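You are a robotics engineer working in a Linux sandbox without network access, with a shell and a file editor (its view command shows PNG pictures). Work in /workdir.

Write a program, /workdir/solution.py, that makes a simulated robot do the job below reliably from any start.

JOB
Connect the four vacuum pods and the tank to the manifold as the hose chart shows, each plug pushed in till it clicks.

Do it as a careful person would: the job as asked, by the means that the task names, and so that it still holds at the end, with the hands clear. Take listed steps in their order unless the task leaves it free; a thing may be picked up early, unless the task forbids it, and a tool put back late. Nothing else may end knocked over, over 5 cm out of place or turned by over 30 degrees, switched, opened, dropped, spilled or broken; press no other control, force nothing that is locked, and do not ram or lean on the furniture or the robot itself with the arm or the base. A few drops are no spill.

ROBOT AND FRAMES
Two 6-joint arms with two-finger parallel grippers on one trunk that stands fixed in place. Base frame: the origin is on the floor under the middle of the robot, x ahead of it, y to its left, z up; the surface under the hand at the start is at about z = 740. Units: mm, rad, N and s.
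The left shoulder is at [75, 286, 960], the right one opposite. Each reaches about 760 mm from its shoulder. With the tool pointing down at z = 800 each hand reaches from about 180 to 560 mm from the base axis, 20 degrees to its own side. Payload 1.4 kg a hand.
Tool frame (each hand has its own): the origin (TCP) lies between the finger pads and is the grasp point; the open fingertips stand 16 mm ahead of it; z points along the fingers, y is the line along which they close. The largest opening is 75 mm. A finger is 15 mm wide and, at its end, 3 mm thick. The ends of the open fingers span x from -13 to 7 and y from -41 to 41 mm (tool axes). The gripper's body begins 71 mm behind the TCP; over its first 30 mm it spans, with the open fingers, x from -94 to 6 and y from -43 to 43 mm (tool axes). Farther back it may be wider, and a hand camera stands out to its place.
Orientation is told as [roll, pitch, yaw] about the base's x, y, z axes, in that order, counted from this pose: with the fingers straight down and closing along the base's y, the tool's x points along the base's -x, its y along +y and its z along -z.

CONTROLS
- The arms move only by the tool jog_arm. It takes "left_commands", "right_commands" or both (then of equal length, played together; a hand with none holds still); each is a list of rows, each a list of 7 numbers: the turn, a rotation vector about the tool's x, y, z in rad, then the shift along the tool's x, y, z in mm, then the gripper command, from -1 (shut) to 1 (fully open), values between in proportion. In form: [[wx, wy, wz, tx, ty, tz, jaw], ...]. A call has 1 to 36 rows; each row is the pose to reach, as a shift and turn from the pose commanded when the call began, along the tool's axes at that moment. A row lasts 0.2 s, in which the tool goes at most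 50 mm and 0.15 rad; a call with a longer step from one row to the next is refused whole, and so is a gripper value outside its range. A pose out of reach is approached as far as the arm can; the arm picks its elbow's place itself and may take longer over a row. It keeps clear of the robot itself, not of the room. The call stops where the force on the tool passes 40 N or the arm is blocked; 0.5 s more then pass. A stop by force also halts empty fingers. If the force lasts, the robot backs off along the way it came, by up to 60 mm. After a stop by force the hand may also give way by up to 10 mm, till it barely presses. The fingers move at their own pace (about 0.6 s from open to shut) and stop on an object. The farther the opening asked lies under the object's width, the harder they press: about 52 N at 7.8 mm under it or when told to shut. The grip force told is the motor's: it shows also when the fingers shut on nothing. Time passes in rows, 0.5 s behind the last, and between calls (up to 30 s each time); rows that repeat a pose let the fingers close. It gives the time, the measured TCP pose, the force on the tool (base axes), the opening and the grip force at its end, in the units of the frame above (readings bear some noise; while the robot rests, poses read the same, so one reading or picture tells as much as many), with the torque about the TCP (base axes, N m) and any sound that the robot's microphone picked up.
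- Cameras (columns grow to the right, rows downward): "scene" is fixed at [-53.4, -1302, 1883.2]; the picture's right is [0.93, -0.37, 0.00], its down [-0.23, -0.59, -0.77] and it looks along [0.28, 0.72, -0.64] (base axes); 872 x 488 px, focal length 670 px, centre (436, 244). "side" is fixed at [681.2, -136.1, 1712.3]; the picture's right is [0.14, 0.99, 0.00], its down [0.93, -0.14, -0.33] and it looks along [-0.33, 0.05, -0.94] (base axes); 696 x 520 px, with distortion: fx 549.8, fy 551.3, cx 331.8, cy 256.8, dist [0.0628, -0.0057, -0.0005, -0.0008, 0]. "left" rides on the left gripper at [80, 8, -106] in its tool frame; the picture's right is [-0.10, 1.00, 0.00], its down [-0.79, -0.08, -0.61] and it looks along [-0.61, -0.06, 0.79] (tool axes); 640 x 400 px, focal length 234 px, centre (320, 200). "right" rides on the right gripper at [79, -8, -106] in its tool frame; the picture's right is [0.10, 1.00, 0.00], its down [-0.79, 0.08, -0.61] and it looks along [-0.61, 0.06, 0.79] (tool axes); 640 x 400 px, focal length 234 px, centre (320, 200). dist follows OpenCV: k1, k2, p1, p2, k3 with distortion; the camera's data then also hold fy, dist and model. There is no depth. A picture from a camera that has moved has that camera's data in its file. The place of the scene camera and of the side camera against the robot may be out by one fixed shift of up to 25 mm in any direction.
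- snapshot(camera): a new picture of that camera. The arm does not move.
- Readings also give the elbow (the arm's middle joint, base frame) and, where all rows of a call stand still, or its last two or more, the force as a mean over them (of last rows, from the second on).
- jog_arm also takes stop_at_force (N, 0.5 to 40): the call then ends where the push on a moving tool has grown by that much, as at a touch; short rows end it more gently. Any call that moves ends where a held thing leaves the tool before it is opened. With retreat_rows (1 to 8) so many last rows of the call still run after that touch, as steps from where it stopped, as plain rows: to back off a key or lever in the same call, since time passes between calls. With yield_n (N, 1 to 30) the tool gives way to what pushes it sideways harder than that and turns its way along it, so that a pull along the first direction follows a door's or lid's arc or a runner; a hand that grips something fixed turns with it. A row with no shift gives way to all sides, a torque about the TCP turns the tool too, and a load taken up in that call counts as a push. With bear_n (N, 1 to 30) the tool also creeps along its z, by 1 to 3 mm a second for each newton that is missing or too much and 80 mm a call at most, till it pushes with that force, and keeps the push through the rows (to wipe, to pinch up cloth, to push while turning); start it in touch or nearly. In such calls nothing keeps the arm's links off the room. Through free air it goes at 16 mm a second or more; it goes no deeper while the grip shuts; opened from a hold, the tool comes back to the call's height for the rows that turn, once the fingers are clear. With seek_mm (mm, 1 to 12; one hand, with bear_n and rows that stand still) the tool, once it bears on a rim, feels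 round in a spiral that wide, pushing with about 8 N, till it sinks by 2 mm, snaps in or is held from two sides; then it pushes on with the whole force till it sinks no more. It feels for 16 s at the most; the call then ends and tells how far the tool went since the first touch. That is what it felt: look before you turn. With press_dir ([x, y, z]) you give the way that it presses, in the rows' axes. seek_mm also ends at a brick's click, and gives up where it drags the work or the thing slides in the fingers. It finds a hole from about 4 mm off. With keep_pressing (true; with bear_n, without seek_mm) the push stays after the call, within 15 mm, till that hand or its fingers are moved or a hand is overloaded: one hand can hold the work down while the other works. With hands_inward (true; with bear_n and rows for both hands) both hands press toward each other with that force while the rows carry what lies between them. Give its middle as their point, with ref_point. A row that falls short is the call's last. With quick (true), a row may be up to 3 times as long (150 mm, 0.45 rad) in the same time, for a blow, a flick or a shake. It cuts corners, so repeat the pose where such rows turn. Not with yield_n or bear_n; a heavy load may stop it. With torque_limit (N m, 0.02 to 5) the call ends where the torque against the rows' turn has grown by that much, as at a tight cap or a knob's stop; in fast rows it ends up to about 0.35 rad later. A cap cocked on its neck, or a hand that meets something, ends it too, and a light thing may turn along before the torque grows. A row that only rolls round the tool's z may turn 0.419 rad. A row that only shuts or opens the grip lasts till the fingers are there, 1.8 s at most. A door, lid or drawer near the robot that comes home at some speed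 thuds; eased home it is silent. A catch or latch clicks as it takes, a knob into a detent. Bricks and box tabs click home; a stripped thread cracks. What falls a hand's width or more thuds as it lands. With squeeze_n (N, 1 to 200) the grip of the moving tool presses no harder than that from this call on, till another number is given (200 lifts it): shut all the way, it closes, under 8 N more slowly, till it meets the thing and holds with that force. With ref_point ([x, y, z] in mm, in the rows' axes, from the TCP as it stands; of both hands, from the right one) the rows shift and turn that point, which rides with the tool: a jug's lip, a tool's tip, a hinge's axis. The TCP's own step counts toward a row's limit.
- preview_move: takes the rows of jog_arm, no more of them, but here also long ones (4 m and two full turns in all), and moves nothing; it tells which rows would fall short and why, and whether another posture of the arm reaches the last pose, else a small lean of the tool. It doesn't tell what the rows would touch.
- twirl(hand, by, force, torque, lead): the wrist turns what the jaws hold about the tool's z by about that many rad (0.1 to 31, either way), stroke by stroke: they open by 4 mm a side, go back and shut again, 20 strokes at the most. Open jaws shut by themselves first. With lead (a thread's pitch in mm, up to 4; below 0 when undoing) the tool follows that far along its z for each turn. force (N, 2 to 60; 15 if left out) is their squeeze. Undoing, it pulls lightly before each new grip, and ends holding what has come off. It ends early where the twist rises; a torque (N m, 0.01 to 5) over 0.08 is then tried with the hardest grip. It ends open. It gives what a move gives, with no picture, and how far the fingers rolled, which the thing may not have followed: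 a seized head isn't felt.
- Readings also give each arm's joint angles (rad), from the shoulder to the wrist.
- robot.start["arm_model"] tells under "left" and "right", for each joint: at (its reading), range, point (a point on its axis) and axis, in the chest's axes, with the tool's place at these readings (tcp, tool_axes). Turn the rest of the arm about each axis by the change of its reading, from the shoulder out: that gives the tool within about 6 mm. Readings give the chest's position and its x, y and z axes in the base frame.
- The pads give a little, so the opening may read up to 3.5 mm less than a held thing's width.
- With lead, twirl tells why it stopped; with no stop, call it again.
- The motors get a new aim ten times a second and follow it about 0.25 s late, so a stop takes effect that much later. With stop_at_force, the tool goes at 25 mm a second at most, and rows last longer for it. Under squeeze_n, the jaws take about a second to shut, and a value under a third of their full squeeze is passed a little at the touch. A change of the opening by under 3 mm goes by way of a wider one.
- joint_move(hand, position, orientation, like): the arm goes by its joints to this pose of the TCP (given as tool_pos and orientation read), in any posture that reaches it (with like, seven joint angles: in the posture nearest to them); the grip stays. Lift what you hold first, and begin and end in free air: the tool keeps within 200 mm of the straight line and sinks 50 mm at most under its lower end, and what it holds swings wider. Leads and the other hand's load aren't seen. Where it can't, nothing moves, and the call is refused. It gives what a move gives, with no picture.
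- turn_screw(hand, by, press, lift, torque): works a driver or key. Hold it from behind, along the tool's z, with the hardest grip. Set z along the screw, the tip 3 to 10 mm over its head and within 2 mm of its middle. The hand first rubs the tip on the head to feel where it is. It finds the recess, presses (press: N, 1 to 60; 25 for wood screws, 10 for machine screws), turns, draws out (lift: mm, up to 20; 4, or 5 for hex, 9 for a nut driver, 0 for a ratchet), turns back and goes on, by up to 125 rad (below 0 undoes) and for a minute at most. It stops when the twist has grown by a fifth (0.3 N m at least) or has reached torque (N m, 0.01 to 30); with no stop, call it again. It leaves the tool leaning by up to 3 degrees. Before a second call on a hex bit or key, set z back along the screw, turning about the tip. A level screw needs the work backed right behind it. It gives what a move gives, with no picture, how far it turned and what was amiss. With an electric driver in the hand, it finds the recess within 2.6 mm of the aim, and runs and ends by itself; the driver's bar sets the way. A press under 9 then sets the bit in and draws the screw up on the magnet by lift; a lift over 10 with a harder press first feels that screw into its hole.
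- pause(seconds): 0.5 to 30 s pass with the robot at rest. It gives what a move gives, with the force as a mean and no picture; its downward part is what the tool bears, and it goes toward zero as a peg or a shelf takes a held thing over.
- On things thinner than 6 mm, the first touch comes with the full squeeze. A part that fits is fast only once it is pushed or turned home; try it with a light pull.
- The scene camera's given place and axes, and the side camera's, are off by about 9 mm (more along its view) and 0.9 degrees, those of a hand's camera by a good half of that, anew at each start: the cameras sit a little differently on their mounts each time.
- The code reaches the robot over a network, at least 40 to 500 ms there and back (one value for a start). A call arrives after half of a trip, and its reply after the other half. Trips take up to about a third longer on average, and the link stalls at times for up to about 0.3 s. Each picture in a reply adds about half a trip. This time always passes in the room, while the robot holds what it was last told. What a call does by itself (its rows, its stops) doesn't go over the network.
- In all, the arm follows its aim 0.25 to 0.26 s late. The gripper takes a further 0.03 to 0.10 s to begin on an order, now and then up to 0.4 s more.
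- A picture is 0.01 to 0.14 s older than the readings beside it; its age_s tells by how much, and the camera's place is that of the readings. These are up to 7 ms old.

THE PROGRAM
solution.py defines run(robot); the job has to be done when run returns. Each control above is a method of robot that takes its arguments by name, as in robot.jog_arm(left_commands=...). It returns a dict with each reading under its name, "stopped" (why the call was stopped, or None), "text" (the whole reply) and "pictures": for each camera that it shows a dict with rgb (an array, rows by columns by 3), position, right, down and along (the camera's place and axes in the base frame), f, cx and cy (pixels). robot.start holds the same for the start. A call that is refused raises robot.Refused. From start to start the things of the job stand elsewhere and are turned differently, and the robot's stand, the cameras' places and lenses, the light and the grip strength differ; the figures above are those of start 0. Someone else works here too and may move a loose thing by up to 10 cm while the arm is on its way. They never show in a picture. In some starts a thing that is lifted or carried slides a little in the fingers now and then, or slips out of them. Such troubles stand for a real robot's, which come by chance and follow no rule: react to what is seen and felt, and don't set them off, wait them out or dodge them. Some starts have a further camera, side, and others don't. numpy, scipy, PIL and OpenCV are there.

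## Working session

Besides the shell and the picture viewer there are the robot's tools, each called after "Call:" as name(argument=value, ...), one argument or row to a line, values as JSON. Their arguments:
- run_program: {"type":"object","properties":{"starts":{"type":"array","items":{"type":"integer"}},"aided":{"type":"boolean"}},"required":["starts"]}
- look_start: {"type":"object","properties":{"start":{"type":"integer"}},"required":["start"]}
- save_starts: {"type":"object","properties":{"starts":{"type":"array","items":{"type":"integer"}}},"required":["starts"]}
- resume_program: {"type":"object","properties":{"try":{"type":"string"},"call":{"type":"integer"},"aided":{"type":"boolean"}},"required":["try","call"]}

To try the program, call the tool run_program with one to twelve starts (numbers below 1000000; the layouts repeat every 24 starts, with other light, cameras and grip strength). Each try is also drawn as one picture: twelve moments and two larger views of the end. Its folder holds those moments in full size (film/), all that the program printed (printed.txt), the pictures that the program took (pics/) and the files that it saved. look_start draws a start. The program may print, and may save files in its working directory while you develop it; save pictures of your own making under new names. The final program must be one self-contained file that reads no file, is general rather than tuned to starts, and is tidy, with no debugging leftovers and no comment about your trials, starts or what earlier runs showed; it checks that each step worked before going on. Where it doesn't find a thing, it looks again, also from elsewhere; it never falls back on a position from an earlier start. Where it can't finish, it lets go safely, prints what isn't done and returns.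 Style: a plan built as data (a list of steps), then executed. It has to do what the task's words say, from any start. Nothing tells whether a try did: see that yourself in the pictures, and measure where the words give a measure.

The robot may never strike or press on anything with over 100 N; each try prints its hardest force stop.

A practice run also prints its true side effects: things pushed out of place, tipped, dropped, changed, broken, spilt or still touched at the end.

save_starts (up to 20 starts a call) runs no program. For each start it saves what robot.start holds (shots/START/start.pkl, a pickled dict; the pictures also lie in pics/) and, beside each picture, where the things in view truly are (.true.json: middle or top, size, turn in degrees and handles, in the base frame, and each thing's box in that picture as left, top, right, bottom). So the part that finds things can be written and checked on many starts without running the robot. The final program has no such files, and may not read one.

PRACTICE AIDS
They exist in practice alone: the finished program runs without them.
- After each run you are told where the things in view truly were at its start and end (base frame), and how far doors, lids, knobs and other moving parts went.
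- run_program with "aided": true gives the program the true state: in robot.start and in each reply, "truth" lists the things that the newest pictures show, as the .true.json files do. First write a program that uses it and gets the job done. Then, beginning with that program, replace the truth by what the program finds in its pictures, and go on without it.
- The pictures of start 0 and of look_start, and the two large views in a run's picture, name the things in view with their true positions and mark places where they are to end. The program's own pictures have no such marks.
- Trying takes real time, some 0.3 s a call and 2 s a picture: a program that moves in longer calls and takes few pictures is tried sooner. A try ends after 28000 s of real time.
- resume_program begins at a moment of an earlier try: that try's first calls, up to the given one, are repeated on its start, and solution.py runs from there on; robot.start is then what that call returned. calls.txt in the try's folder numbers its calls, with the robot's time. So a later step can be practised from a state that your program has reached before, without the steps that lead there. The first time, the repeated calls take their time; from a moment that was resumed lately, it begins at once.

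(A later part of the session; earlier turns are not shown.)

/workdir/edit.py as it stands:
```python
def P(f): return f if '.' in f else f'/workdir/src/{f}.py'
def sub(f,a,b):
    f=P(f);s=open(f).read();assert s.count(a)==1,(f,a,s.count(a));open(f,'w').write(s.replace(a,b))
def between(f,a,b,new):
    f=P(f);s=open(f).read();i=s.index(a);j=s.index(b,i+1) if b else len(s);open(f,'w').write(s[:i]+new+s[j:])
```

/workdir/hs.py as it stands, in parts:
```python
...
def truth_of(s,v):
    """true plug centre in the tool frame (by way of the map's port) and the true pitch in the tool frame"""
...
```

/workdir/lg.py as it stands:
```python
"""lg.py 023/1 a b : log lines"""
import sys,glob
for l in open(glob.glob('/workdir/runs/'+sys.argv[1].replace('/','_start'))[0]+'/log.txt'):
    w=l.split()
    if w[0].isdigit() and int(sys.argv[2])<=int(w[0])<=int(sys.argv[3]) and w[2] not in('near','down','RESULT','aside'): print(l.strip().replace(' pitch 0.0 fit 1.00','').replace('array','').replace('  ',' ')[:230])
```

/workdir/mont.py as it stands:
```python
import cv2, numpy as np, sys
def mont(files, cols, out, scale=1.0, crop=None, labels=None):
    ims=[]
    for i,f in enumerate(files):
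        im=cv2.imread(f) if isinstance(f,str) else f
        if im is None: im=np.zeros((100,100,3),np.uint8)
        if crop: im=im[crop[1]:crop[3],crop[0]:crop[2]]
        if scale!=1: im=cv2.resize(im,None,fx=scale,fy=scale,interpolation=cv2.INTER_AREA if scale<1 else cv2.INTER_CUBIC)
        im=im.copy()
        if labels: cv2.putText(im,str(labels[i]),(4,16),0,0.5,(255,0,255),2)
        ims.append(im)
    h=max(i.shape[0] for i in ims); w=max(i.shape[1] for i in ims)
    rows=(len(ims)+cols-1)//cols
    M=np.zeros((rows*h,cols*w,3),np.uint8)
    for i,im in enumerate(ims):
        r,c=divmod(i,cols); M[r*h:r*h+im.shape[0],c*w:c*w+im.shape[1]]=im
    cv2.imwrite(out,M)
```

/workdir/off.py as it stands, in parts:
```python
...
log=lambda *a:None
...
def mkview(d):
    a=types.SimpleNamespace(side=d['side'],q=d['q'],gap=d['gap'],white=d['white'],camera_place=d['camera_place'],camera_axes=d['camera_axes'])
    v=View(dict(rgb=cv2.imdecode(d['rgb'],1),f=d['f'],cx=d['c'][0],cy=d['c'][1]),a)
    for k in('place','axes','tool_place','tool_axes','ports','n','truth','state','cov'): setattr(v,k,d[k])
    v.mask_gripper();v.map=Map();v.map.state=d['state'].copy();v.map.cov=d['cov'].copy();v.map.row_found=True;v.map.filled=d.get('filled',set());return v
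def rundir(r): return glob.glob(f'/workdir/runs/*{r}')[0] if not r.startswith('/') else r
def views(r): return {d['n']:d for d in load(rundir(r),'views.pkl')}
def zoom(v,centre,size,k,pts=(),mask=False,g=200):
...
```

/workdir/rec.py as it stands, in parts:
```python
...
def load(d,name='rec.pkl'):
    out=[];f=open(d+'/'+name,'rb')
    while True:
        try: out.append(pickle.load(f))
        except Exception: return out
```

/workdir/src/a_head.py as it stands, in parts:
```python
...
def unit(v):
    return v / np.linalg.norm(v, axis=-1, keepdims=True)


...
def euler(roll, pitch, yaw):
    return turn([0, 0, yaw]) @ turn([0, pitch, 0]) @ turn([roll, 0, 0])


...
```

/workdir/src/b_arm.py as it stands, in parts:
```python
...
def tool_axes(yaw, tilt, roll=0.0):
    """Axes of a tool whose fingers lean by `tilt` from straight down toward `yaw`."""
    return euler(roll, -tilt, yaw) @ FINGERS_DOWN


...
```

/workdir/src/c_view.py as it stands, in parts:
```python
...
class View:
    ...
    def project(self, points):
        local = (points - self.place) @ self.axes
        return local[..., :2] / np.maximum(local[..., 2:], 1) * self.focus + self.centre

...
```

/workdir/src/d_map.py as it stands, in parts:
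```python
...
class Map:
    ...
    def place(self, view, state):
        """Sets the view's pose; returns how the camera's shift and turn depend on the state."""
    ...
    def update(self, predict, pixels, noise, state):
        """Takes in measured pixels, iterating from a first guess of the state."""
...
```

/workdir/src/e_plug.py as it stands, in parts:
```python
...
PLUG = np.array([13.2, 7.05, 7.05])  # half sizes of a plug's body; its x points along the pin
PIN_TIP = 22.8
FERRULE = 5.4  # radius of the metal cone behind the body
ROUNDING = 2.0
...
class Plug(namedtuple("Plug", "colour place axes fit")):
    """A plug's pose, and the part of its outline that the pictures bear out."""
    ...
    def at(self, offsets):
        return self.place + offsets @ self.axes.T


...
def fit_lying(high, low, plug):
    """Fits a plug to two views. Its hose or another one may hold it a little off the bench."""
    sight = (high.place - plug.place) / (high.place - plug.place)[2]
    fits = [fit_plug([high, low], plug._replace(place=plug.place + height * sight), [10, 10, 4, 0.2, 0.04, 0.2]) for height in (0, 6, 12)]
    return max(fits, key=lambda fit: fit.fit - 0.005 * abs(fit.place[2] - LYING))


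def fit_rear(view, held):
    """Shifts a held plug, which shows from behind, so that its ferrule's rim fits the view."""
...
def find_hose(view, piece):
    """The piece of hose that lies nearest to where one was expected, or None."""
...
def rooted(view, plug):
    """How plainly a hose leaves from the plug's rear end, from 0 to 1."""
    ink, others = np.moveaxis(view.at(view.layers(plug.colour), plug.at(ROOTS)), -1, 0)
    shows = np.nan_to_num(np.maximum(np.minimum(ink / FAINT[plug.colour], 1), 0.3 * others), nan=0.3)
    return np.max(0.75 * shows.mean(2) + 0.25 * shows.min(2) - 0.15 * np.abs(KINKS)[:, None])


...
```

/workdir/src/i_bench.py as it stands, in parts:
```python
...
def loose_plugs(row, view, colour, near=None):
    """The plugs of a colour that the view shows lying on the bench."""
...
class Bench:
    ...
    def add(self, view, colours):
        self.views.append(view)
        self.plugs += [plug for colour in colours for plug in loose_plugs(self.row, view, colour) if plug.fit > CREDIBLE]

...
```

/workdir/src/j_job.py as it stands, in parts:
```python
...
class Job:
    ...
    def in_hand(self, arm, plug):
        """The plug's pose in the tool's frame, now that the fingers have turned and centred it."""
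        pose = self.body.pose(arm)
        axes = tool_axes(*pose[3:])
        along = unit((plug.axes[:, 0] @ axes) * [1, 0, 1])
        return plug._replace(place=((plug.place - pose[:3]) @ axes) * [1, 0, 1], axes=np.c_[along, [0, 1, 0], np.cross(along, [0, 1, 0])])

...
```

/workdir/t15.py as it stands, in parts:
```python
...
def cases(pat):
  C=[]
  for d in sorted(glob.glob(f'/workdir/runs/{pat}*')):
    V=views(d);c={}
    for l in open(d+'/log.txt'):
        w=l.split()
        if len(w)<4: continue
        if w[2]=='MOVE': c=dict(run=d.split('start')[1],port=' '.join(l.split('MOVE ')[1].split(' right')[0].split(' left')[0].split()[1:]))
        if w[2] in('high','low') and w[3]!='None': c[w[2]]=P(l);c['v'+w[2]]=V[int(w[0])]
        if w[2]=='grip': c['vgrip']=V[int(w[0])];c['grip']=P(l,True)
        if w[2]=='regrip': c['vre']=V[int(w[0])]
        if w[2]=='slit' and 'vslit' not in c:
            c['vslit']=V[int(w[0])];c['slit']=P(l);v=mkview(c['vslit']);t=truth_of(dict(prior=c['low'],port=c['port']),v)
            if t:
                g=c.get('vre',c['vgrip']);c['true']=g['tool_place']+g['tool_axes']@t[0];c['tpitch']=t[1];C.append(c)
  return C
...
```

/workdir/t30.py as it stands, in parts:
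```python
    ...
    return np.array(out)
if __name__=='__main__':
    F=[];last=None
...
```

View /workdir/v/a.png

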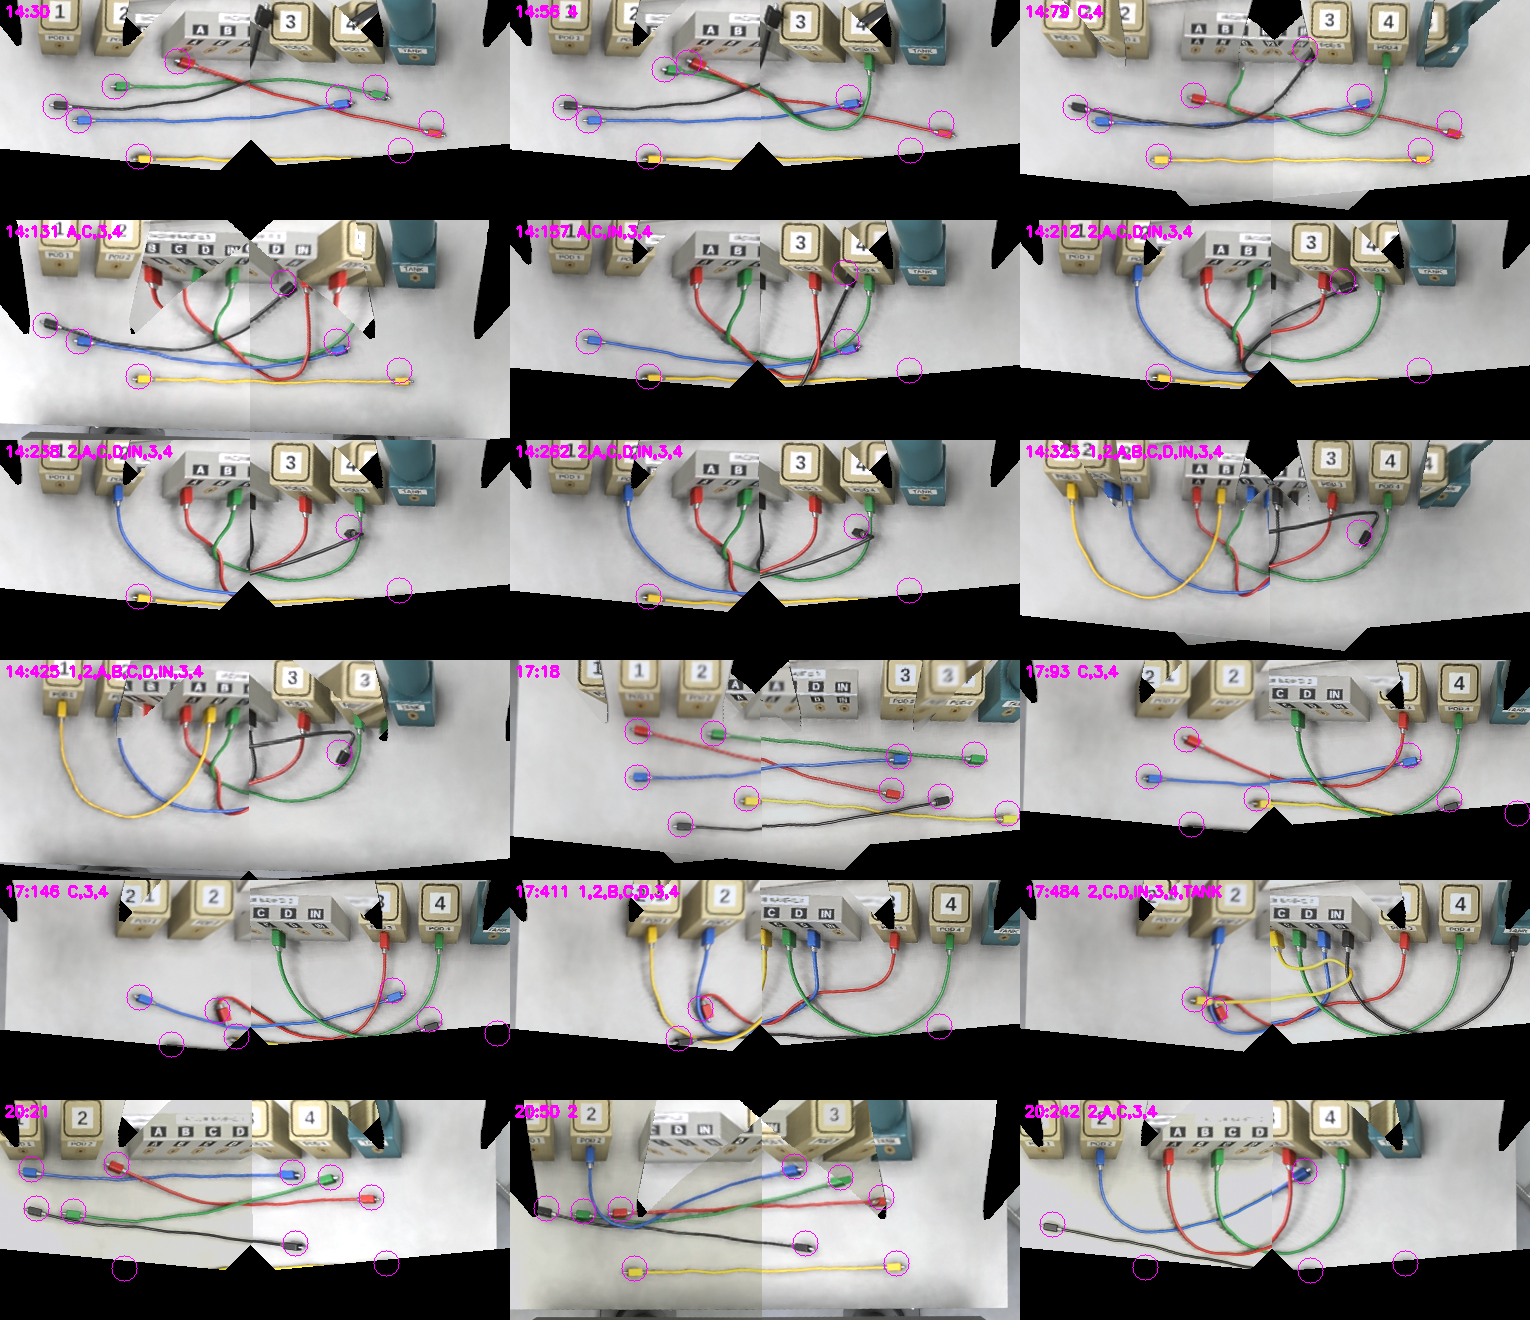

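```bash
cd /workdir && cat > mv.py <<'E'
"""mv.py 024/1:148,159 ... : high and low views of picks (upright), detector and fit re-run"""
from off import *
import re
def box(v,p):
    c=np.array([(x,y,z) for x in(-1,1) for y in(-1,1) for z in(-1,1)])*PLUG
    E=[np.linspace(a,b,6) for i,a in enumerate(c) for b in c[:i] if (a!=b).sum()==1 and a[2]+b[2]>0]+[np.linspace([13,0,0],[23,0,0],6)]
    return v.project(p.at(np.vstack(E)))
def picks(r):
    out={};cur=None
    for l in open(rundir(r.replace('/','_start'))+'/log.txt'):
        w=l.split()
        if len(w)<4: continue
        if w[2]=='MOVE':
            m=re.search(r'(Plug|Piece) (\w+) \[(.*?)\] yaw (\S+)',l);cur=out[int(w[0])]=dict(thing={'Plug':Plug,'Piece':Piece}[m[1]](m[2],np.array(m[3].split(),float),euler(0,0,np.radians(float(m[4]))),1))
        elif w[2] in('high','low','grip'): cur[w[2]]=int(w[0])
    return out
if __name__=='__main__':
  ims=[];lab=[]
  for a in sys.argv[1:]:
    r,ns=a.split(':');V=views(r.replace('/','_start'));P=picks(r)
    for n in map(int,ns.split(',')):
        p=P[n];t=p['thing'];h=mkview(V[p['high']]);isp=not isinstance(t,Piece)
        a=max(loose_plugs(h.map,h,t.colour,t.place),default=None,key=lambda p:p.fit) if isp else find_hose(h,t)
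        S=[(h,a)]
        if 'low' in p and a:
            l=mkview(V[p['low']]);S.append((l,fit_lying(h,l,a) if isp else find_hose(l,a)))
        for v,q in S:
            c=(q or t).place;w=int(95*v.focus/np.linalg.norm(c-v.place))
            ims.append(cv2.resize(zoom(v,v.project(c),(w,w),190/w,[(box(v,q),(255,0,255))] if q else []),(190,190))[::-1,::-1].copy());lab.append('%s:%d %s %s'%(r[4:],n,t.colour[:3],q and '%.2f z%d'%(q.fit,q.place[2]-740)))
        if len(S)<2: ims.append(0*ims[-1]);lab.append('')
  mont(ims,8,'v/a.png',labels=lab)
E
python mv.py 024/1:148,159 024/4:232,243,349 024/5:79,88,135,187 024/8:157,221,286 024/20:116,159,279,367 024/10:50,85 024/6:148 024/9:240
```

```text
(no output)
```

View /workdir/v/a.png

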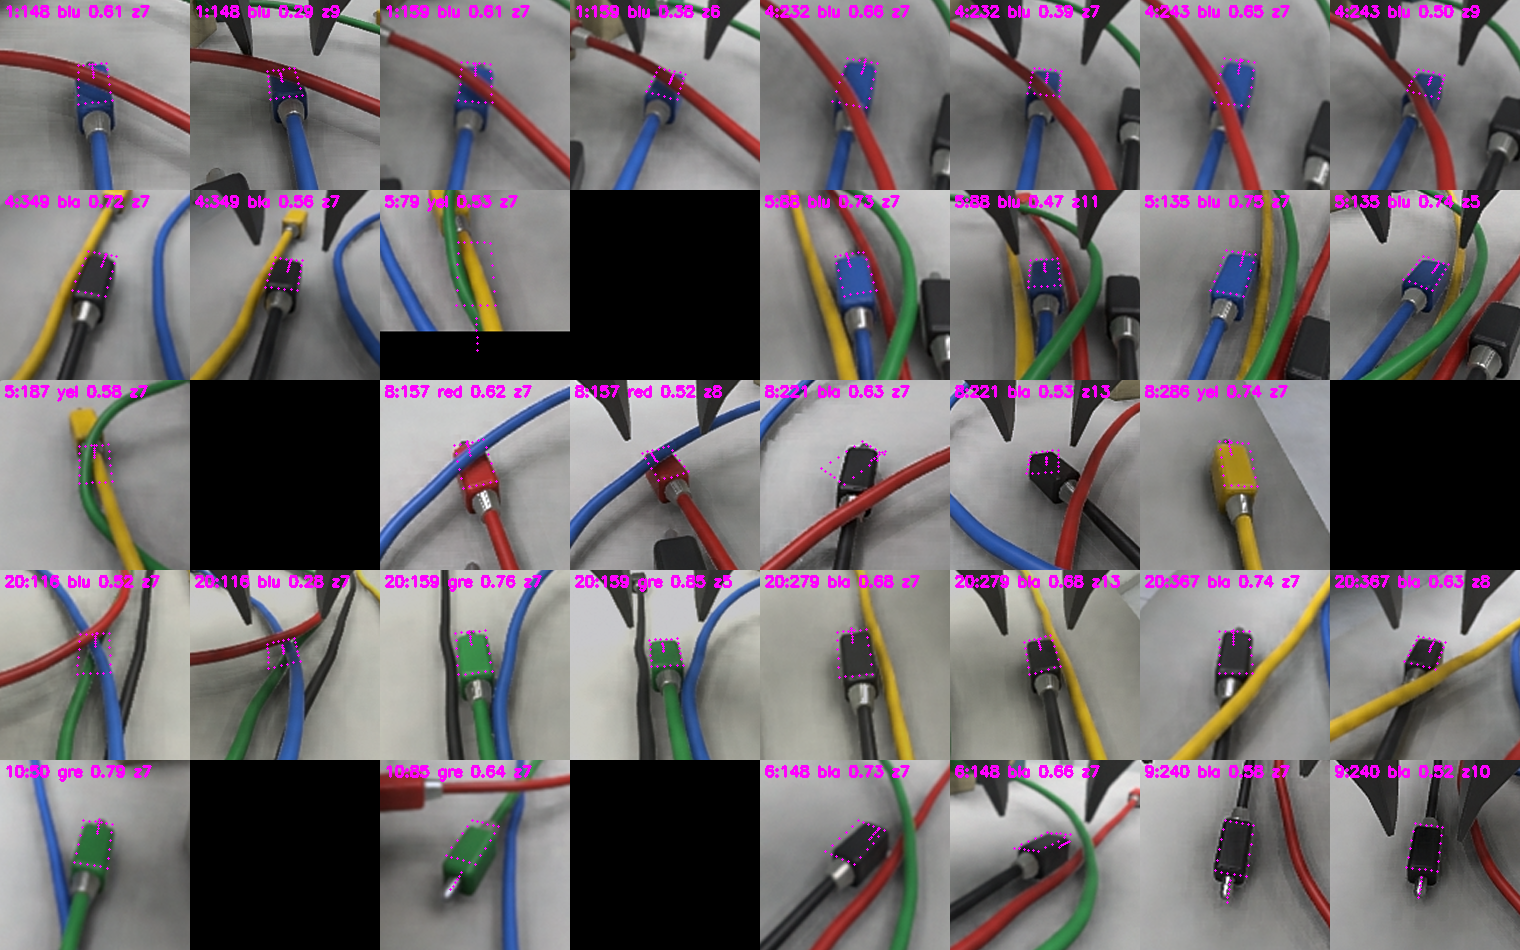

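```bash
cd /workdir && for a in "4 182 206" "4 284 326" "7 273 280" "20 159 182" "8 73 100" "2 367 380"; do set -- $a; echo "-- $1"; python lg.py 024/$1 $2 $3 | grep -v ' near \| seen \| option ' | cut -c1-200; done
```

```text
-- 4
182 296 MOVE blue POD 2 right Plug blue [363.0 202.0 747.4] yaw 84.6 pitch 0.0 fit 0.70 0.00
184 302 high blue [370.0 207.0 747.4] yaw 90.8 pitch 0.0 fit 0.82 (0.6108652381980153, 0, 0, False)
186 305 low blue [367.5 200.8 752.6] yaw 91.4 pitch 2.7 fit 0.83 0.15 TRUE 364 198 747 t90
189 310 gap 14.00
190 310 grip blue [-1.2 0.0 14.2] yaw 180.0 pitch 32.6 fit 0.83 -> blue [-0.4 0.0 15.2] yaw 180.0 pitch 24.6 fit 0.17 -5.28
194 314 regrip blue [-4.1 0.1 17.5] yaw 180.0 pitch 23.6 fit 0.18 -1.25
197 321 MISS [('right', ([385.7, 134.1, 780.0, -0.0,  0.5,  0.0]), ([14.7, 20.9, 1.5]))]
206 337 MOVE blue POD 2 left Plug blue [398.0 225.0 747.4] yaw 46.2 pitch 0.0 fit 0.69 1.11
-- 4
284 461 MOVE black TANK right Plug black [ 291.0 -252.0 747.4] yaw -84.6 pitch 0.0 fit 0.58 2.40
286 466 high black [ 287.0 -226.0 747.4] yaw 109.2 pitch 0.0 fit 0.60 (0.7330382858376184, -0.2, 0, False)
287 468 STOPPED [('right hand out of reach, approached as far as the arm can', "row 5 (row 5: the arm would meet the robot's body; short by 1.0 mm and 0.087 rad)")] [([ 287.5, -241.3, 835.1,  -0.8,  0
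287 468 MISS [('right', ([ 288.6, -237.9, 785.2,  1.7,  0.7,  -0.0]), ([-1.1, -3.5, 49.9]))]
291 473 MOVE black TANK right Plug black [ 290.0 -251.0 747.4] yaw -70.8 pitch 0.0 fit 0.60 9.21
293 479 high black [ 290.0 -252.0 747.4] yaw -75.4 pitch 0.0 fit 0.62 (0.7330382858376184, 0.2, 0, False)
295 481 low black [ 291.0 -250.3 747.1] yaw -73.7 pitch 1.7 fit 0.51 0.13 TRUE 293 -255 747 t90
298 486 gap 14.40
299 486 grip black [-3.8 -0.0 15.5] yaw -180.0 pitch 39.9 fit 0.51 -> black [-3.4 -0.4 16.0] yaw 180.0 pitch 44.9 fit 0.31 1.71
300 490 MISS [('right', ([ 379.0, -432.4, 814.4,  -0.0,  0.8,  0.0]), ([ -6.5, 17.9, -10.2]))]
302 492 HEARD pop
302 492 MISS [('right', ([ 382.0, -475.9, 772.4,  -0.0,  0.8,  0.0]), ([-1.7, 13.7, -0.1]))]
304 494 slit False 1 [ 470.6 -469.7 771.0] black [-2.5 -0.7 14.7] yaw 180.0 pitch 41.4 fit 0.19 [-41.9 -2.8 -6.0] REL -36 -1 -7 t94
309 502 HEARD snap
309 502 STOPPED stopped in row 5 (right hand): the force on the tool passed its limit at 40 N (the readings are from after the stop); the commanded pose is now the measured one [([ 441.7, -464.0, 780.
309 502 push [5.9 4.9 1.5] snap REL 8 0 -1 t93
312 507 resync right [-11.7  3.7 -19.8 49.0 -21.2  3.2]
315 511 resync right [ -7.8 -22.3 -21.7 50.8 -21.6  9.8]
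318 514 resync right [-22.1 -0.2 -30.1 45.5 -40.3 -19.0]
323 517 CHECK ['POD 1', 'B', 'C', 'IN']
326 520 MOVE green C right Plug green [ 262.0 -101.0 747.4] yaw 84.6 pitch 0.0 fit 0.77 5.96
-- 7
273 378 MOVE yellow B left Plug yellow [200.0 -54.0 747.4] yaw -95.4 pitch 0.0 fit 0.80 3.40
274 383 STOPPED [('left hand out of reach, approached as far as the arm can', "row 16 (row 16: the arm would meet the robot's body; short by 10.0 mm and 0.017 rad)")] [([ 269.0, -402.4, 1016.9,  -0.0,
274 383 MISS [('right', ([ 270.0, -400.0, 1020.0,  0.0,  0.0,  0.0]), ([-1.0, -2.4, -3.1])), ('left', ([206.4, -43.4, 839.7, -1.7,  0.6, -0.4]), ([-4.1, 4.5, 21.9]))]
276 385 high yellow [195.0 -61.0 747.4] yaw -95.4 pitch 0.0 fit 0.73 (0.6108652381980153, -0.2, -0.3, False)
278 387 low yellow [195.9 -59.3 748.9] yaw -92.5 pitch 4.1 fit 0.79 0.21 TRUE 209 -54 747 t90
-- 20
159 255 MOVE green C left Plug green [311.0 283.0 747.4] yaw 80.0 pitch 0.0 fit 0.76 4.56
161 262 high green [308.0 285.0 747.4] yaw 80.0 pitch 0.0 fit 0.76 (0.6108652381980153, 0, 0, False)
163 264 low green [309.6 286.4 745.6] yaw 80.3 pitch 1.3 fit 0.85 0.31 TRUE 318 282 748 t90
166 269 gap 13.50
167 269 grip green [-0.2 -0.0 18.0] yaw 180.0 pitch 34.5 fit 0.85 -> green [ 9.2 -0.2 11.5] yaw 180.0 pitch 38.0 fit 0.26 -12.18
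171 273 regrip green [14.2 -0.7 6.9] yaw 180.0 pitch 40.5 fit 0.24 -18.29
176 281 slit True 4 [464.6 129.9 771.0] green [14.6 -0.8 6.4] yaw 180.0 pitch 40.5 fit 0.18 [-41.3  3.0 -1.1] REL -39 4 -2 t91
181 290 push [1.8 0.0 0.5] REL 2 0 0 t90
182 293 STOPPED stopped in row 12 (left hand): the force on the tool passed its limit at 40 N (the readings are from after the stop); the commanded pose is now the measured one [([450.5, 132.0, 784.6,
182 293 push [ 1.9 1.3 -0.5] REL 2 0 -2 t94
-- 8
73 130 MOVE blue POD 2 left Plug blue [381.0 368.0 747.4] yaw 90.8 pitch 0.0 fit 0.78 0.00
75 138 high blue [382.0 372.0 747.4] yaw 90.8 pitch 0.0 fit 0.80 (0.6108652381980153, 0, 0, False)
77 140 low blue [380.9 370.7 747.0] yaw 91.5 pitch 1.4 fit 0.83 0.01 TRUE 392 368 747 t90
80 146 gap 13.90
81 146 grip blue [-4.1 -0.0 14.5] yaw -180.0 pitch 33.9 fit 0.83 -> blue [ 1.5 -0.3 22.0] yaw 180.0 pitch 50.6 fit 0.25 4.06
86 156 slit False 4 [458.9 292.4 771.0] blue [-1.2 -0.6 18.3] yaw 180.0 pitch 49.4 fit 0.24 [-42.8  2.8  2.8] REL -44 4 10 t97
91 166 push [ 2.1 -0.1 -2.4] REL -1 -1 4 t96
92 170 STOPPED stopped in row 13 (left hand): the force on the tool passed its limit at 40 N (the readings are from after the stop); the commanded pose is now the measured one [([425.1, 291.8, 783.2, 
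92 170 push [ 2.0 -0.9 -3.5] REL -1 -1 3 t100
98 177 slit False 4 [458.9 292.5 771.0] blue [-2.9 -0.5 14.8] yaw 180.0 pitch 33.9 fit 0.23 [-42.6  2.6  4.6] REL -42 3 6 t98
-- 2
367 638 MOVE blue D right Plug blue [343.0 -54.0 747.4] yaw 80.0 pitch 0.0 fit 0.58 10.00
369 644 high blue [351.0 -51.0 747.4] yaw 73.8 pitch 0.0 fit 0.59 (0.6108652381980153, 0, 0, False)
371 646 low blue [350.9 -52.6 748.7] yaw 78.8 pitch -6.7 fit 0.41 0.37 TRUE 356 -69 749 t90
373 650 STOPPED stopped in row 3 (right hand): the force on the tool passed its limit at 40 N (the readings are from after the stop); the commanded pose is now the measured one [([359.6, -54.5, 771.8,
373 650 MISS [('right', ([348.6, -64.4, 759.1,  1.4,  0.6,  0.0]), ([11.0, 9.9, 12.8]))]
380 660 MOVE blue D right Plug blue [349.0 -50.0 747.4] yaw 80.0 pitch 0.0 fit 0.58 15.00
```

```bash
cd /workdir && cat > hs2.py <<'E'
"""held sequences from aided runs -> held.pkl: [dict(run,colour,port,prior,views=[(kind,d,true centre in tool or None,true pitch)])]"""
from off import *
from hs import truth_of
import re,pickle
def plug(c,pl,p):
    p=np.radians(float(p));al=np.array([-np.cos(p),0,np.sin(p)]);return Plug(c,np.array(pl.split(),float),np.c_[al,[0,1,0],np.cross(al,[0,1,0])],1)
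if __name__=='__main__':
  out=[]
  for d in sorted(glob.glob('/workdir/runs/02[346-9]*')+glob.glob('/workdir/runs/03*')):
    if not glob.glob(d+'/views.pkl'): continue
    V=views(d);S=None
    for l in open(d+'/log.txt'):
        w=l.split()
        if len(w)<3: continue
        if w[2]=='MOVE': port=' '.join(l.split('MOVE ')[1].split(' right')[0].split(' left')[0].split()[1:]);S=None
        if w[2]=='grip':
            m=re.search(r'grip (\w+) \[([^\]]*)\] yaw (\S+) pitch (\S+)',l)
            S=dict(run=d.split('/')[-1].replace('_start','/'),colour=m[1],port=port,prior=tuple(plug(m[1],m[2],m[4])),views=[]);out.append(S)
        if w[2]=='regrip': S['views']=[];S['prior']=tuple(plug(S['colour'],'-4 0 15',42 if port=='TANK' else 35))
        if w[2] in('grip','regrip','aside','slit'):
            dd=V[int(w[0])];v=mkview(dd);t=truth_of(dict(prior=Plug(*S['prior']),port=port),v)
            S['views'].append((w[2],dd,t and t[0],t and t[1]))
  print(len(out));pickle.dump(out,open('held.pkl','wb'))
E
python hs2.py; cat > t34.py <<'E'
from off import *
import pickle
H=pickle.load(open('held.pkl','rb'))
D=[]
for S in H:
    V=S['views'];p=Plug(*S['prior'])
    g=V[0];s=[v for v in V if v[0]=='slit']
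    if s and g[3] is not None and s[0][3] is not None: D.append((np.degrees(np.arcsin(p.axes[2,0]))-g[3],s[0][3]-g[3],*(s[0][2]-p.place)@p.axes))
D=np.array(D);print(len(D));np.set_printoptions(precision=1)
for k,n in enumerate(('prior pitch err','pitch change','along','side','up')): print(n,np.percentile(D[:,k],[1,5,16,50,84,95,99]))
E
python t34.py
python - <<'E'
import glob,re
from collections import defaultdict
A=defaultdict(list)
for f in sorted(glob.glob('/workdir/runs/02[34]*/log.txt')):
    seen=set()
    for l in open(f):
        m=re.search(r'MOVE (\w+) (B|IN|A|D|C) \w+ Plug \w+ \[(.*?)\] yaw (\S+)',l)
        if m and m[2] not in seen: seen.add(m[2]);x,y,_=map(float,m[3].split());A[m[2]].append('%s(%d %d %d)'%(f.split('start')[1].split('/')[0],x,y,float(m[4])))
for k in('B','IN'): print(k,*A[k])
E
```

```text
203
200
prior pitch err [-7.3 -4.7 -2.6 -1.0  1.3  4.3  6.9]
pitch change [-5.1 -2.0 -1.4 -0.3  0.4  1.2 13.7]
along [-15.3  -5.8  -3.8  -0.8   1.9   4.2   9.2]
side [-1.3 -0.7 -0.5  0.0  0.5  0.8  1.2]
up [-6.0 -2.1 -0.6  0.7  2.1  3.3  4.6]
B 0(264 -156 -92) 1(241 -132 -79) 10(308 -139 -88) 17(237 -163 -80) 20(213 41 -93) 3(208 -85 -87) 1(284 -334 -60) 10(265 -50 -90) 14(209 -6 -90) 17(251 -185 -95) 2(276 3 -86) 20(323 17 -80) 4(215 -154 -95) 5(387 -122 -84) 6(242 -99 -95) 7(200 -54 -95) 8(197 -4 -95) 9(378 -143 -70)
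IN 0(330 -28 85) 1(246 26 92) 10(318 37 89) 14(303 114 78) 20(270 158 85) 3(309 200 80) 5(299 -127 -123) 1(253 31 90) 10(269 47 90) 14(374 399 75) 17(330 -16 75) 2(298 108 90) 20(229 164 100) 4(253 -45 100) 5(387 76 69) 6(370 10 80) 7(227 50 86) 8(312 140 90) 9(326 4 80)
```

```bash
cd /workdir && cat > t35.py <<'E'
"""rear fit variants: consistency between grip view and slit view, and against the truth"""
from off import *
import pickle
from multiprocessing import Pool
H=pickle.load(open('held.pkl','rb'))
def rear2(view, held, cue):
    arc = np.linspace(0, np.pi, 14)
    rim = np.c_[0 * arc, np.cos(arc), np.sin(arc)]
    pale = np.minimum(view.rgb.min(2), 0.4)
    if cue and held.colour!='black': pale=[0,0.4*(1-view.saturation)*np.minimum(1,view.value/.12),np.sqrt(pale*0.4*(1-view.saturation))][cue]
    spread = np.array([3.0, 0.5, 1.3])
    grid = np.stack(np.meshgrid(*[np.linspace(-1, 1, n) for n in (13, 5, 13)]), -1).reshape(-1, 3) * spread
    best = np.zeros(3)
    for reach, width in ((4.5, 0.9), (1.5, 0.7), (0.6, 0.6), (0.2, 0.6)):
        trials = best + reach * grid
        inner, outer = (view.in_hand(pale, held.at(trials[:, None] + radius * rim - [PLUG[0], 0, 0]))
                        for radius in (FERRULE - width, FERRULE + width))
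        steps = np.nan_to_num((inner - outer) / (inner + outer + 0.3)).mean(1)
        score = steps / max(steps.max(), 0.03) - 0.04 * np.log1p((trials / spread) ** 2).sum(1)
        best = trials[score.argmax()]
    return held._replace(place=held.at(best), fit=steps[score.argmax()])
def one(S):
    V=S['views'];p=Plug(*S['prior']);g=V[0];s=[v for v in V if v[0]=='slit']
    if not(s and g[3] is not None and s[0][3] is not None): return
    s=s[0];a,b=mkview(g[1]),mkview(s[1]);ray=unit(p.place-a.eye);up=np.cross(ray,[0,1,0]);up*=np.sign(up@p.axes[:,2])
    th=np.radians(s[3]);tr=s[2]-PLUG[0]*np.array([-np.cos(th),0,np.sin(th)]);o=[]
    for cue in range(3):
        A,B=rear2(a,p,cue),rear2(b,p,cue);ra,rb=A.at([-PLUG[0],0,0]),B.at([-PLUG[0],0,0])
        o.append([(unit(rb-a.eye)-unit(ra-a.eye))@up*135,(unit(rb-a.eye)-unit(tr-a.eye))@up*135,(rb-tr)@ray,A.fit,B.fit])
    return S['run']+':%d '%g[1]['n']+S['colour'],s[3]-g[3],o
if __name__=='__main__':
    R=[r for r in Pool(2).map(one,H) if r];A=np.array([r[2] for r in R]);P=np.array([r[1] for r in R]);np.set_printoptions(precision=2)
    for cue in range(3):
        print(cue)
        for k,n in enumerate(('moved','across err','depth err','fit','fit')): print('  ',n,np.percentile(A[:,cue,k],[1,5,16,50,84,95,99]))
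    for r,a in zip(R,A):
        if abs(r[1])>3 or np.abs(a[:,0]).max()>.7 or np.abs(a[:,1]).max()>2.5 or a[:,3:].min()<.1: print(r[0],'dp %.1f'%r[1],'moved',a[:,0],'err',a[:,1],'fit',a[:,4])
E
OMP_NUM_THREADS=1 python t35.py
```

```text
0
   moved [-2.81 -0.70 -0.27 -0.03  0.09  1.43  4.08]
   across err [-7.27 -2.11 -0.94 -0.33  0.23  0.53  0.98]
   depth err [-8.36 -4.94 -3.02  0.03  2.37  5.14 11.57]
   fit [0.10 0.14 0.20 0.29 0.37 0.45 0.47]
   fit [0.11 0.13 0.17 0.25 0.35 0.42 0.45]
1
   moved [-1.55 -0.61 -0.31 -0.04  0.12  0.35  3.53]
   across err [-5.02 -1.43 -0.84 -0.22  0.38  0.78  1.03]
   depth err [-7.00 -4.94 -2.63  0.52  3.32  5.34 13.28]
   fit [0.09 0.11 0.15 0.24 0.35 0.42 0.47]
   fit [0.09 0.12 0.15 0.24 0.34 0.39 0.44]
2
   moved [-2.57 -0.60 -0.29 -0.03  0.11  0.32  3.45]
   across err [-6.19 -1.61 -0.92 -0.28  0.32  0.63  0.95]
   depth err [-8.26 -4.73 -2.63  0.20  2.84  5.30 12.00]
   fit [0.09 0.13 0.19 0.27 0.36 0.43 0.47]
   fit [0.08 0.12 0.16 0.25 0.34 0.40 0.44]
023/0:197 black dp -1.0 moved [3.82 3.82 3.82] err [-0.36 -0.36 -0.36] fit [0.28 0.28 0.28]
023/1:23 green dp -1.4 moved [-0.70 -0.24 -0.33] err [-0.28  0.32  0.08] fit [0.17 0.12 0.14]
023/1:143 black dp -0.3 moved [-0.77 -0.77 -0.77] err [-0.68 -0.68 -0.68] fit [0.23 0.23 0.23]
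023/10:138 blue dp -3.9 moved [-1.14 -1.16 -1.08] err [-1.13 -0.99 -1.04] fit [0.15 0.13 0.14]
023/17:262 yellow dp -0.8 moved [3.09 0.06 0.11] err [-0.72 -0.67 -0.69] fit [0.13 0.15 0.14]
023/3:123 red dp -1.0 moved [4.08 0.19 0.19] err [-0.26 -0.12 -0.16] fit [0.23 0.21 0.23]
023/5:411 yellow dp 0.0 moved [3.25 3.53 3.44] err [-0.52 -0.24 -0.32] fit [0.19 0.32 0.25]
024/1:61 green dp -5.0 moved [-0.88 -1.09 -0.82] err [0.07 0.27 0.19] fit [0.19 0.13 0.16]
024/14:194 blue dp -0.8 moved [1.81 1.79 1.74] err [-0.09 -0.03 -0.05] fit [0.23 0.21 0.22]
024/14:270 yellow dp -2.9 moved [ 1.41 -1.54 -1.60] err [-1.22 -0.85 -0.94] fit [0.11 0.15 0.12]
024/17:101 red dp 10.2 moved [-0.83 -0.71 -2.83] err [-7.26 -4.38 -7.26] fit [0.11 0.07 0.08]
024/17:212 red dp 14.1 moved [0.17 0.23 0.50] err [-6.27 -5.78 -5.83] fit [0.13 0.12 0.12]
024/17:265 red dp 13.7 moved [-2.81 -0.44 -0.49] err [-7.96 -5.02 -5.17] fit [0.10 0.11 0.11]
024/17:369 yellow dp 1.0 moved [2.28 2.32 2.24] err [-0.62 -0.51 -0.59] fit [0.20 0.17 0.19]
024/17:442 black dp -1.5 moved [3.33 3.33 3.33] err [-0.23 -0.23 -0.23] fit [0.35 0.35 0.35]
024/17:547 red dp -1.6 moved [-0.09 -0.12 -0.05] err [-2.52 -2.42 -2.45] fit [0.19 0.16 0.18]
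024/2:38 blue dp -1.1 moved [4.24 0.30 0.27] err [-1.12 -1.11 -1.11] fit [0.28 0.34 0.31]
024/2:68 blue dp -9.4 moved [0.37 0.85 0.83] err [-1.34 -0.93 -0.93] fit [0.07 0.06 0.07]
024/2:438 blue dp 13.7 moved [0.27 0.25 0.20] err [-4.34 -4.40 -4.42] fit [0.11 0.09 0.10]
024/20:72 red dp -0.1 moved [3.39 0.22 0.25] err [-0.43 -0.34 -0.35] fit [0.32 0.27 0.30]
024/4:65 green dp 14.7 moved [-0.70  0.43 -0.74] err [-6.22 -5.09 -6.18] fit [0.14 0.13 0.11]
024/4:334 green dp -0.9 moved [ 0.07 10.82  0.05] err [-10.14   1.01 -10.11] fit [0.12 0.44 0.08]
024/5:230 yellow dp -1.7 moved [-4.65 -0.97 -0.93] err [-4.36 -0.48 -0.52] fit [0.11 0.16 0.12]
024/6:156 black dp 0.4 moved [-2.83 -2.83 -2.83] err [-0.92 -0.92 -0.92] fit [0.27 0.27 0.27]
024/6:231 red dp -8.3 moved [-2.56 -2.72 -2.56] err [-0.76 -0.69 -0.72] fit [0.17 0.16 0.17]
024/7:191 black dp 0.9 moved [-0.19 -0.19 -0.19] err [-2.90 -2.90 -2.90] fit [0.36 0.36 0.36]
024/8:81 blue dp 0.7 moved [4.28 0.07 4.24] err [-0.56 -0.59 -0.56] fit [0.24 0.24 0.25]
024/8:300 yellow dp 1.2 moved [-0.73 -0.76 -0.55] err [-0.41 -0.22 -0.23] fit [0.14 0.18 0.16]
```

```bash
cd /workdir && python - <<'E'
from edit import *
sub('e_plug','''    pale = np.minimum(view.rgb.min(2), 0.4)
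''','''    pale = np.minimum(view.rgb.min(2), 0.4) if held.colour == "black" else (1 - view.saturation) * np.minimum(3.3 * view.value, 0.4)
''')
E
cat > t36.py <<'E'
"""nose profiles -> nose.pkl"""
from off import *
import pickle
from multiprocessing import Pool
H=pickle.load(open('held.pkl','rb'))
def profile(views, held):
    rear, eye = held.at([-PLUG[0], 0, 0]), views[-1].eye
    over = unit(np.cross(unit((held.place - eye) @ held.axes) * [1, 0, 1], [0, 1, 0]))
    nose = np.outer(np.linspace(-4, 4, 7), [0, 1, 0]) + (PLUG - ROUNDING) * [1, 0, 1] + ROUNDING * over + [PLUG[0], 0, 0]
    over = held.axes @ over
    pitches = np.radians(np.arange(-25, 25, 0.25))
    turns = held.axes @ Rotation.from_rotvec(np.outer(-pitches, [0, 1, 0])).as_matrix()
    lines = rear + nose @ turns.transpose(0, 2, 1)
    top = (unit(lines[:, 3] - eye) - unit(held.at(PLUG * [-1, 0, 1]) - eye)) @ over
    before, beyond = (np.array([view.in_hand(view.rgb, lines + side * 0.7 * over) for view in views]) for side in (-1, 1))
    return dict(pitches=pitches,top=top,before=before,beyond=beyond,tips=rear+36*turns[:,:,0],angle=np.degrees(np.arcsin(turns[:,2,0])),eye=eye)
def one(S):
    V=S['views'];p=Plug(*S['prior']);k=[i for i,v in enumerate(V) if v[0]=='slit']
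    if not k or V[k[0]][3] is None: return
    s=V[k[0]];views=[mkview(v[1]) for v in V[:k[0]+1]][-3:]
    fits = [fit_rear(view, p) for view in views]
    sights = [unit(fit.at([-PLUG[0], 0, 0]) - views[-1].eye) for fit in fits]
    same = [k for k, sight in enumerate(sights) if np.linalg.norm(sight - sights[-1]) < 0.003]
    rear = fits[-1]._replace(place=np.mean([fits[k].place for k in same], axis=0))
    P=profile([views[k] for k in same],rear);th=np.radians(s[3]);tip=s[2]+PIN_TIP*np.array([-np.cos(th),0,np.sin(th)])
    ray=unit(tip-P['eye']);up=np.cross(ray,[0,1,0]);up*=np.sign(up@p.axes[:,2])
    P.update(name=S['run']+':%d '%s[1]['n']+S['colour'],miss=(P['tips']-tip)@up,perr=P['angle']-s[3],same=len(same),fit=rear.fit,shift=(rear.place-p.place)@p.axes);return P
if __name__=='__main__': pickle.dump([r for r in Pool(2).map(one,H) if r],open('nose.pkl','wb'))
E
OMP_NUM_THREADS=1 python t36.py; cat > t37.py <<'E'
import pickle,numpy as np
R=pickle.load(open('nose.pkl','rb'));np.set_printoptions(precision=1,suppress=True,linewidth=200)
BAD=('024/17:106','024/17:217','024/17:270','024/2:73','024/2:443','024/4:70','024/4:339','024/17:552')
R=[P for P in R if P['name'].split()[0] not in BAD]
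def pick(P,w,sig,e,gauss=0):
    t=P['top']>.0165;b,a=P['before'][:,t],P['beyond'][:,t];pitches=P['pitches'][t]
    changes = np.median((a - b) / (np.linalg.norm(a + b, axis=-1, keepdims=True) + 0.5), axis=2)
    shading = np.clip(np.median(changes[:, :16], axis=1, keepdims=True), -0.025, 0.025)
    steps = np.sqrt(np.mean(np.sum((changes - shading) ** 2, axis=2), axis=0))
    earlier = np.r_[np.zeros(12), np.maximum.accumulate(steps)[:-12]]
    return np.nonzero(t)[0][np.argmax(np.log(steps + 0.02) - e * np.log(np.maximum(earlier, 0.025)) - w * np.log1p((pitches / sig) ** 2))]
for w,sig,e in((100,.06,0),(.4,.06,1.5),(.8,.06,1.5),(1.5,.1,1.5),(.8,.06,1),(.8,.06,.5),(1.5,.12,.7),(3,.2,1),(3,.2,.5),(1.5,.12,0)):
    K=[pick(P,w,sig,e) for P in R];m=np.array([P['miss'][k] for P,k in zip(R,K)]);pe=np.array([P['perr'][k] for P,k in zip(R,K)])
    print((w,sig,e),len(m),'miss',np.percentile(m,[5,16,50,84,95]),'>1.5,2,3:',[(abs(m-np.median(m))>t).sum() for t in(1.5,2,3)],'pitch',np.percentile(pe,[5,50,95]),(abs(pe)>6).sum())
    if (w,sig,e) in((.4,.06,1.5),(1.5,.12,.7)): print([(P['name'],round(a,1),round(b),P['same']) for P,a,b in zip(R,m.tolist(),pe.tolist()) if abs(a-np.median(m))>2])
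E
python t37.py
```

```text
(100, 0.06, 0) 192 miss [-3.4 -1.5  0.1  1.2  2.3] >1.5,2,3: [np.int64(53), np.int64(34), np.int64(20)] pitch [-4.1 -0.7  4.4] 8
(0.4, 0.06, 1.5) 192 miss [-1.7 -1.2 -0.5  0.1  0.6] >1.5,2,3: [np.int64(7), np.int64(7), np.int64(4)] pitch [-1.4  0.5  2.6] 4
[('023/20:274 yellow', -3.5, 6, 3), ('023/5:416 yellow', -3.1, 5, 2), ('024/14:275 yellow', -5.4, 7, 2), ('024/20:356 black', 2.3, -4, 3), ('024/5:235 yellow', -4.0, 5, 2), ('024/5:480 yellow', -14.6, 21, 3), ('024/9:267 black', 5.6, -10, 2)]
(0.8, 0.06, 1.5) 192 miss [-1.8 -1.2 -0.6  0.1  0.6] >1.5,2,3: [np.int64(11), np.int64(10), np.int64(6)] pitch [-1.2  0.6  3.1] 5
(1.5, 0.1, 1.5) 192 miss [-1.8 -1.2 -0.6  0.   0.6] >1.5,2,3: [np.int64(11), np.int64(10), np.int64(7)] pitch [-1.2  0.6  3.1] 5
(0.8, 0.06, 1) 192 miss [-1.8 -1.2 -0.5  0.1  0.8] >1.5,2,3: [np.int64(11), np.int64(10), np.int64(6)] pitch [-1.5  0.5  2.8] 4
(0.8, 0.06, 0.5) 192 miss [-1.7 -1.1 -0.4  0.2  0.9] >1.5,2,3: [np.int64(13), np.int64(11), np.int64(6)] pitch [-1.7  0.4  2.6] 5
(1.5, 0.12, 0.7) 192 miss [-1.7 -1.1 -0.4  0.2  0.8] >1.5,2,3: [np.int64(9), np.int64(9), np.int64(5)] pitch [-1.7  0.4  2.5] 4
[('023/20:274 yellow', -3.3, 6, 3), ('023/3:323 black', 2.7, -8, 3), ('023/5:416 yellow', -3.0, 5, 2), ('024/17:320 blue', -5.9, 7, 2), ('024/20:356 black', 2.3, -4, 3), ('024/5:480 yellow', -9.8, 13, 3), ('024/6:43 green', 2.6, -3, 2), ('024/7:287 yellow', 2.3, -5, 3), ('024/9:267 black', 5.6, -10, 2)]
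(3, 0.2, 1) 192 miss [-1.7 -1.1 -0.5  0.1  0.7] >1.5,2,3: [np.int64(6), np.int64(6), np.int64(3)] pitch [-1.5  0.4  2.5] 3
(3, 0.2, 0.5) 192 miss [-1.6 -1.1 -0.4  0.2  0.9] >1.5,2,3: [np.int64(8), np.int64(8), np.int64(4)] pitch [-1.7  0.3  2.4] 4
(1.5, 0.12, 0) 192 miss [-1.3 -0.8 -0.   0.7  2. ] >1.5,2,3: [np.int64(22), np.int64(15), np.int64(7)] pitch [-3.4 -0.2  1.8] 7
```

```bash
cd /workdir && cat calls.py | head -20; python calls.py 024_start4 right 194 201 2>&1 | cut -c1-230; python lg.py 024/14 79 131 | grep 'option\|MOVE\|seen' | cut -c1-200 | tail -8; cat > t38.py <<'E'
from off import *
import pickle
H=pickle.load(open('held.pkl','rb'));R=[]
for S in H:
    v=mkview(S['views'][0][1]);p=Plug(*S['prior']);p=fit_rear(v,p)
    w=p._replace(place=v.tool_place+v.tool_axes@p.place,axes=v.tool_axes@p.axes)
    R.append((round(float(rooted(v,w)),2),round(float(p.fit),2),S['run'],v.n,p.colour))
print(sorted(R)[:22])
E
python t38.py
```

```text
import sys; sys.path.insert(0,'/workdir')
from off import *
L=load(rundir(sys.argv[1]));sd=sys.argv[2];std={'t','stopped','pictures','truth','chest position','chest axes'}
for i in range(int(sys.argv[3]),int(sys.argv[4])+1):
    n,k,r=L[i]
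    if n!='jog_arm': continue
    rows=k.get(sd+'_commands')
    print(i,r['t'],len(rows) if rows else 0,np.array(rows[-1]).round(2) if rows else '',r[sd+'_tool_pos'],r[sd+'_joint angles'],r[sd+'_contact_force'],r['stopped'],{a:b for a,b in r.items() if a not in std and not a.startswith(('left','right'))})
    if len(sys.argv)>5 and rows: print(np.array(rows))
195 318.7 18 [  0.87   0.10   1.34 -13.78  -8.23 -53.44  -1.00] [374.6, 170.7, 815.7] [1.063, 1.316, 0.0, 0.396, 1.169, 2.059, 0.977] [-1.8, -5.0, 0.6] None {'text': "t: 318.7|right joints allow a turn about the tool's z of: [1.04
197 320.8 4 [-0.03 -0.00  0.01 -8.30 -8.18 35.86 -1.00] [398.9, 155.0, 784.1] [1.009, 1.272, 0.0, 0.607, 0.977, 2.042, 0.934] [0.8, 3.1, -3.4] None {'text': "t: 320.8|right joints allow a turn about the tool's z of: [1.047, -0.175
198 325.0 16 [-0.63 -0.09 -0.99 16.48  3.73 20.12 -1.00] [396.5, 163.1, 765.6] [0.929, 1.016, 0.0, 1.255, 0.265, 1.464, -0.216] [-1.3, 0.2, 2.5] None {'text': "t: 325.0|right joints allow a turn about the tool's z of: [2.269, -1.7
199 326.3 1 [ 0.00  0.00  0.00  0.00  0.00  0.00 -0.25] [396.6, 163.2, 765.5] [0.929, 1.016, 0.0, 1.253, 0.265, 1.464, -0.216] [-2.4, -3.0, 2.8] None {'text': "t: 326.3|right joints allow a turn about the tool's z of: [2.269, -1.7
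200 328.3 6 [   0.01    0.01    0.01  -61.32   15.66 -102.74   -0.25] [373.2, 162.9, 879.1] [0.967, 0.789, 0.0, 1.206, 0.532, 1.489, -0.194] [0.7, 0.1, -4.3] None {'text': "t: 328.3|right joints allow a turn about the tool's z of:
201 331.9 14 [   0.35    0.59    1.11  231.19  -80.04 -308.50    1.00] [300.1, -204.9, 1003.6] [0.347, 0.117, 0.0, 1.607, 1.428, 1.611, 0.339] [-0.1, 0.9, -3.1] None {'text': "t: 331.9|left joints allow a turn about the tool's z o
102 179 option POD 3 0.00 0 Plug None
102 179 MOVE red POD 3 right Plug red [ 342.0 -294.0 747.4] yaw -80.0 pitch 0.0 fit 0.74 0.00
125 218 seen black (371 400 71 0.79); blue (337 335 85 0.71) (322 -178 -71 0.70); yellow (263 218 89 0.85) (261 -304 -91 0.84)
128 223 seen black (374 399 75 0.81); blue (340 331 80 0.77) (322 -178 -71 0.70); yellow (263 218 89 0.85) (261 -304 -91 0.84)
131 227 seen black (374 399 75 0.81); blue (340 331 80 0.77) (322 -178 -71 0.70); yellow (263 218 89 0.85) (258 -304 -89 0.84)
131 227 option TANK 12.85 6 Piece [-53.3 36.3  0.0  0.0]
131 227 option IN 6.00 6 Plug None
131 227 MOVE black IN left Plug black [374.0 399.0 747.4] yaw 75.4 pitch 0.0 fit 0.81 6.00
[(0.04, 0.09, '024/2', 68, 'blue'), (0.07, 0.12, '024/17', 212, 'red'), (0.11, 0.14, '024/17', 265, 'red'), (0.2, 0.14, '024/4', 65, 'green'), (0.21, 0.09, '024/2', 438, 'blue'), (0.26, 0.11, '024/17', 101, 'red'), (0.4, 0.23, '023/3', 146, 'red'), (0.46, 0.24, '023/10', 102, 'red'), (0.47, 0.09, '023/5', 411, 'yellow'), (0.48, 0.21, '024/17', 315, 'blue'), (0.6, 0.35, '024/8', 233, 'black'), (0.61, 0.14, '023/3', 341, 'black'), (0.61, 0.17, '024/1', 247, 'blue'), (0.63, 0.09, '024/5', 100, 'blue'), (0.72, 0.14, '024/10', 145, 'red'), (0.79, 0.38, '024/8', 139, 'red'), (0.83, 0.16, '024/17', 547, 'red'), (0.83, 0.27, '024/6', 179, 'black'),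 (0.83, 0.28, '024/4', 266, 'blue'), (0.86, 0.25, '023/14', 93, 'black'), (0.9, 0.04, '024/4', 334, 'green'), (0.91, 0.14, '023/17', 151, 'blue')]
```

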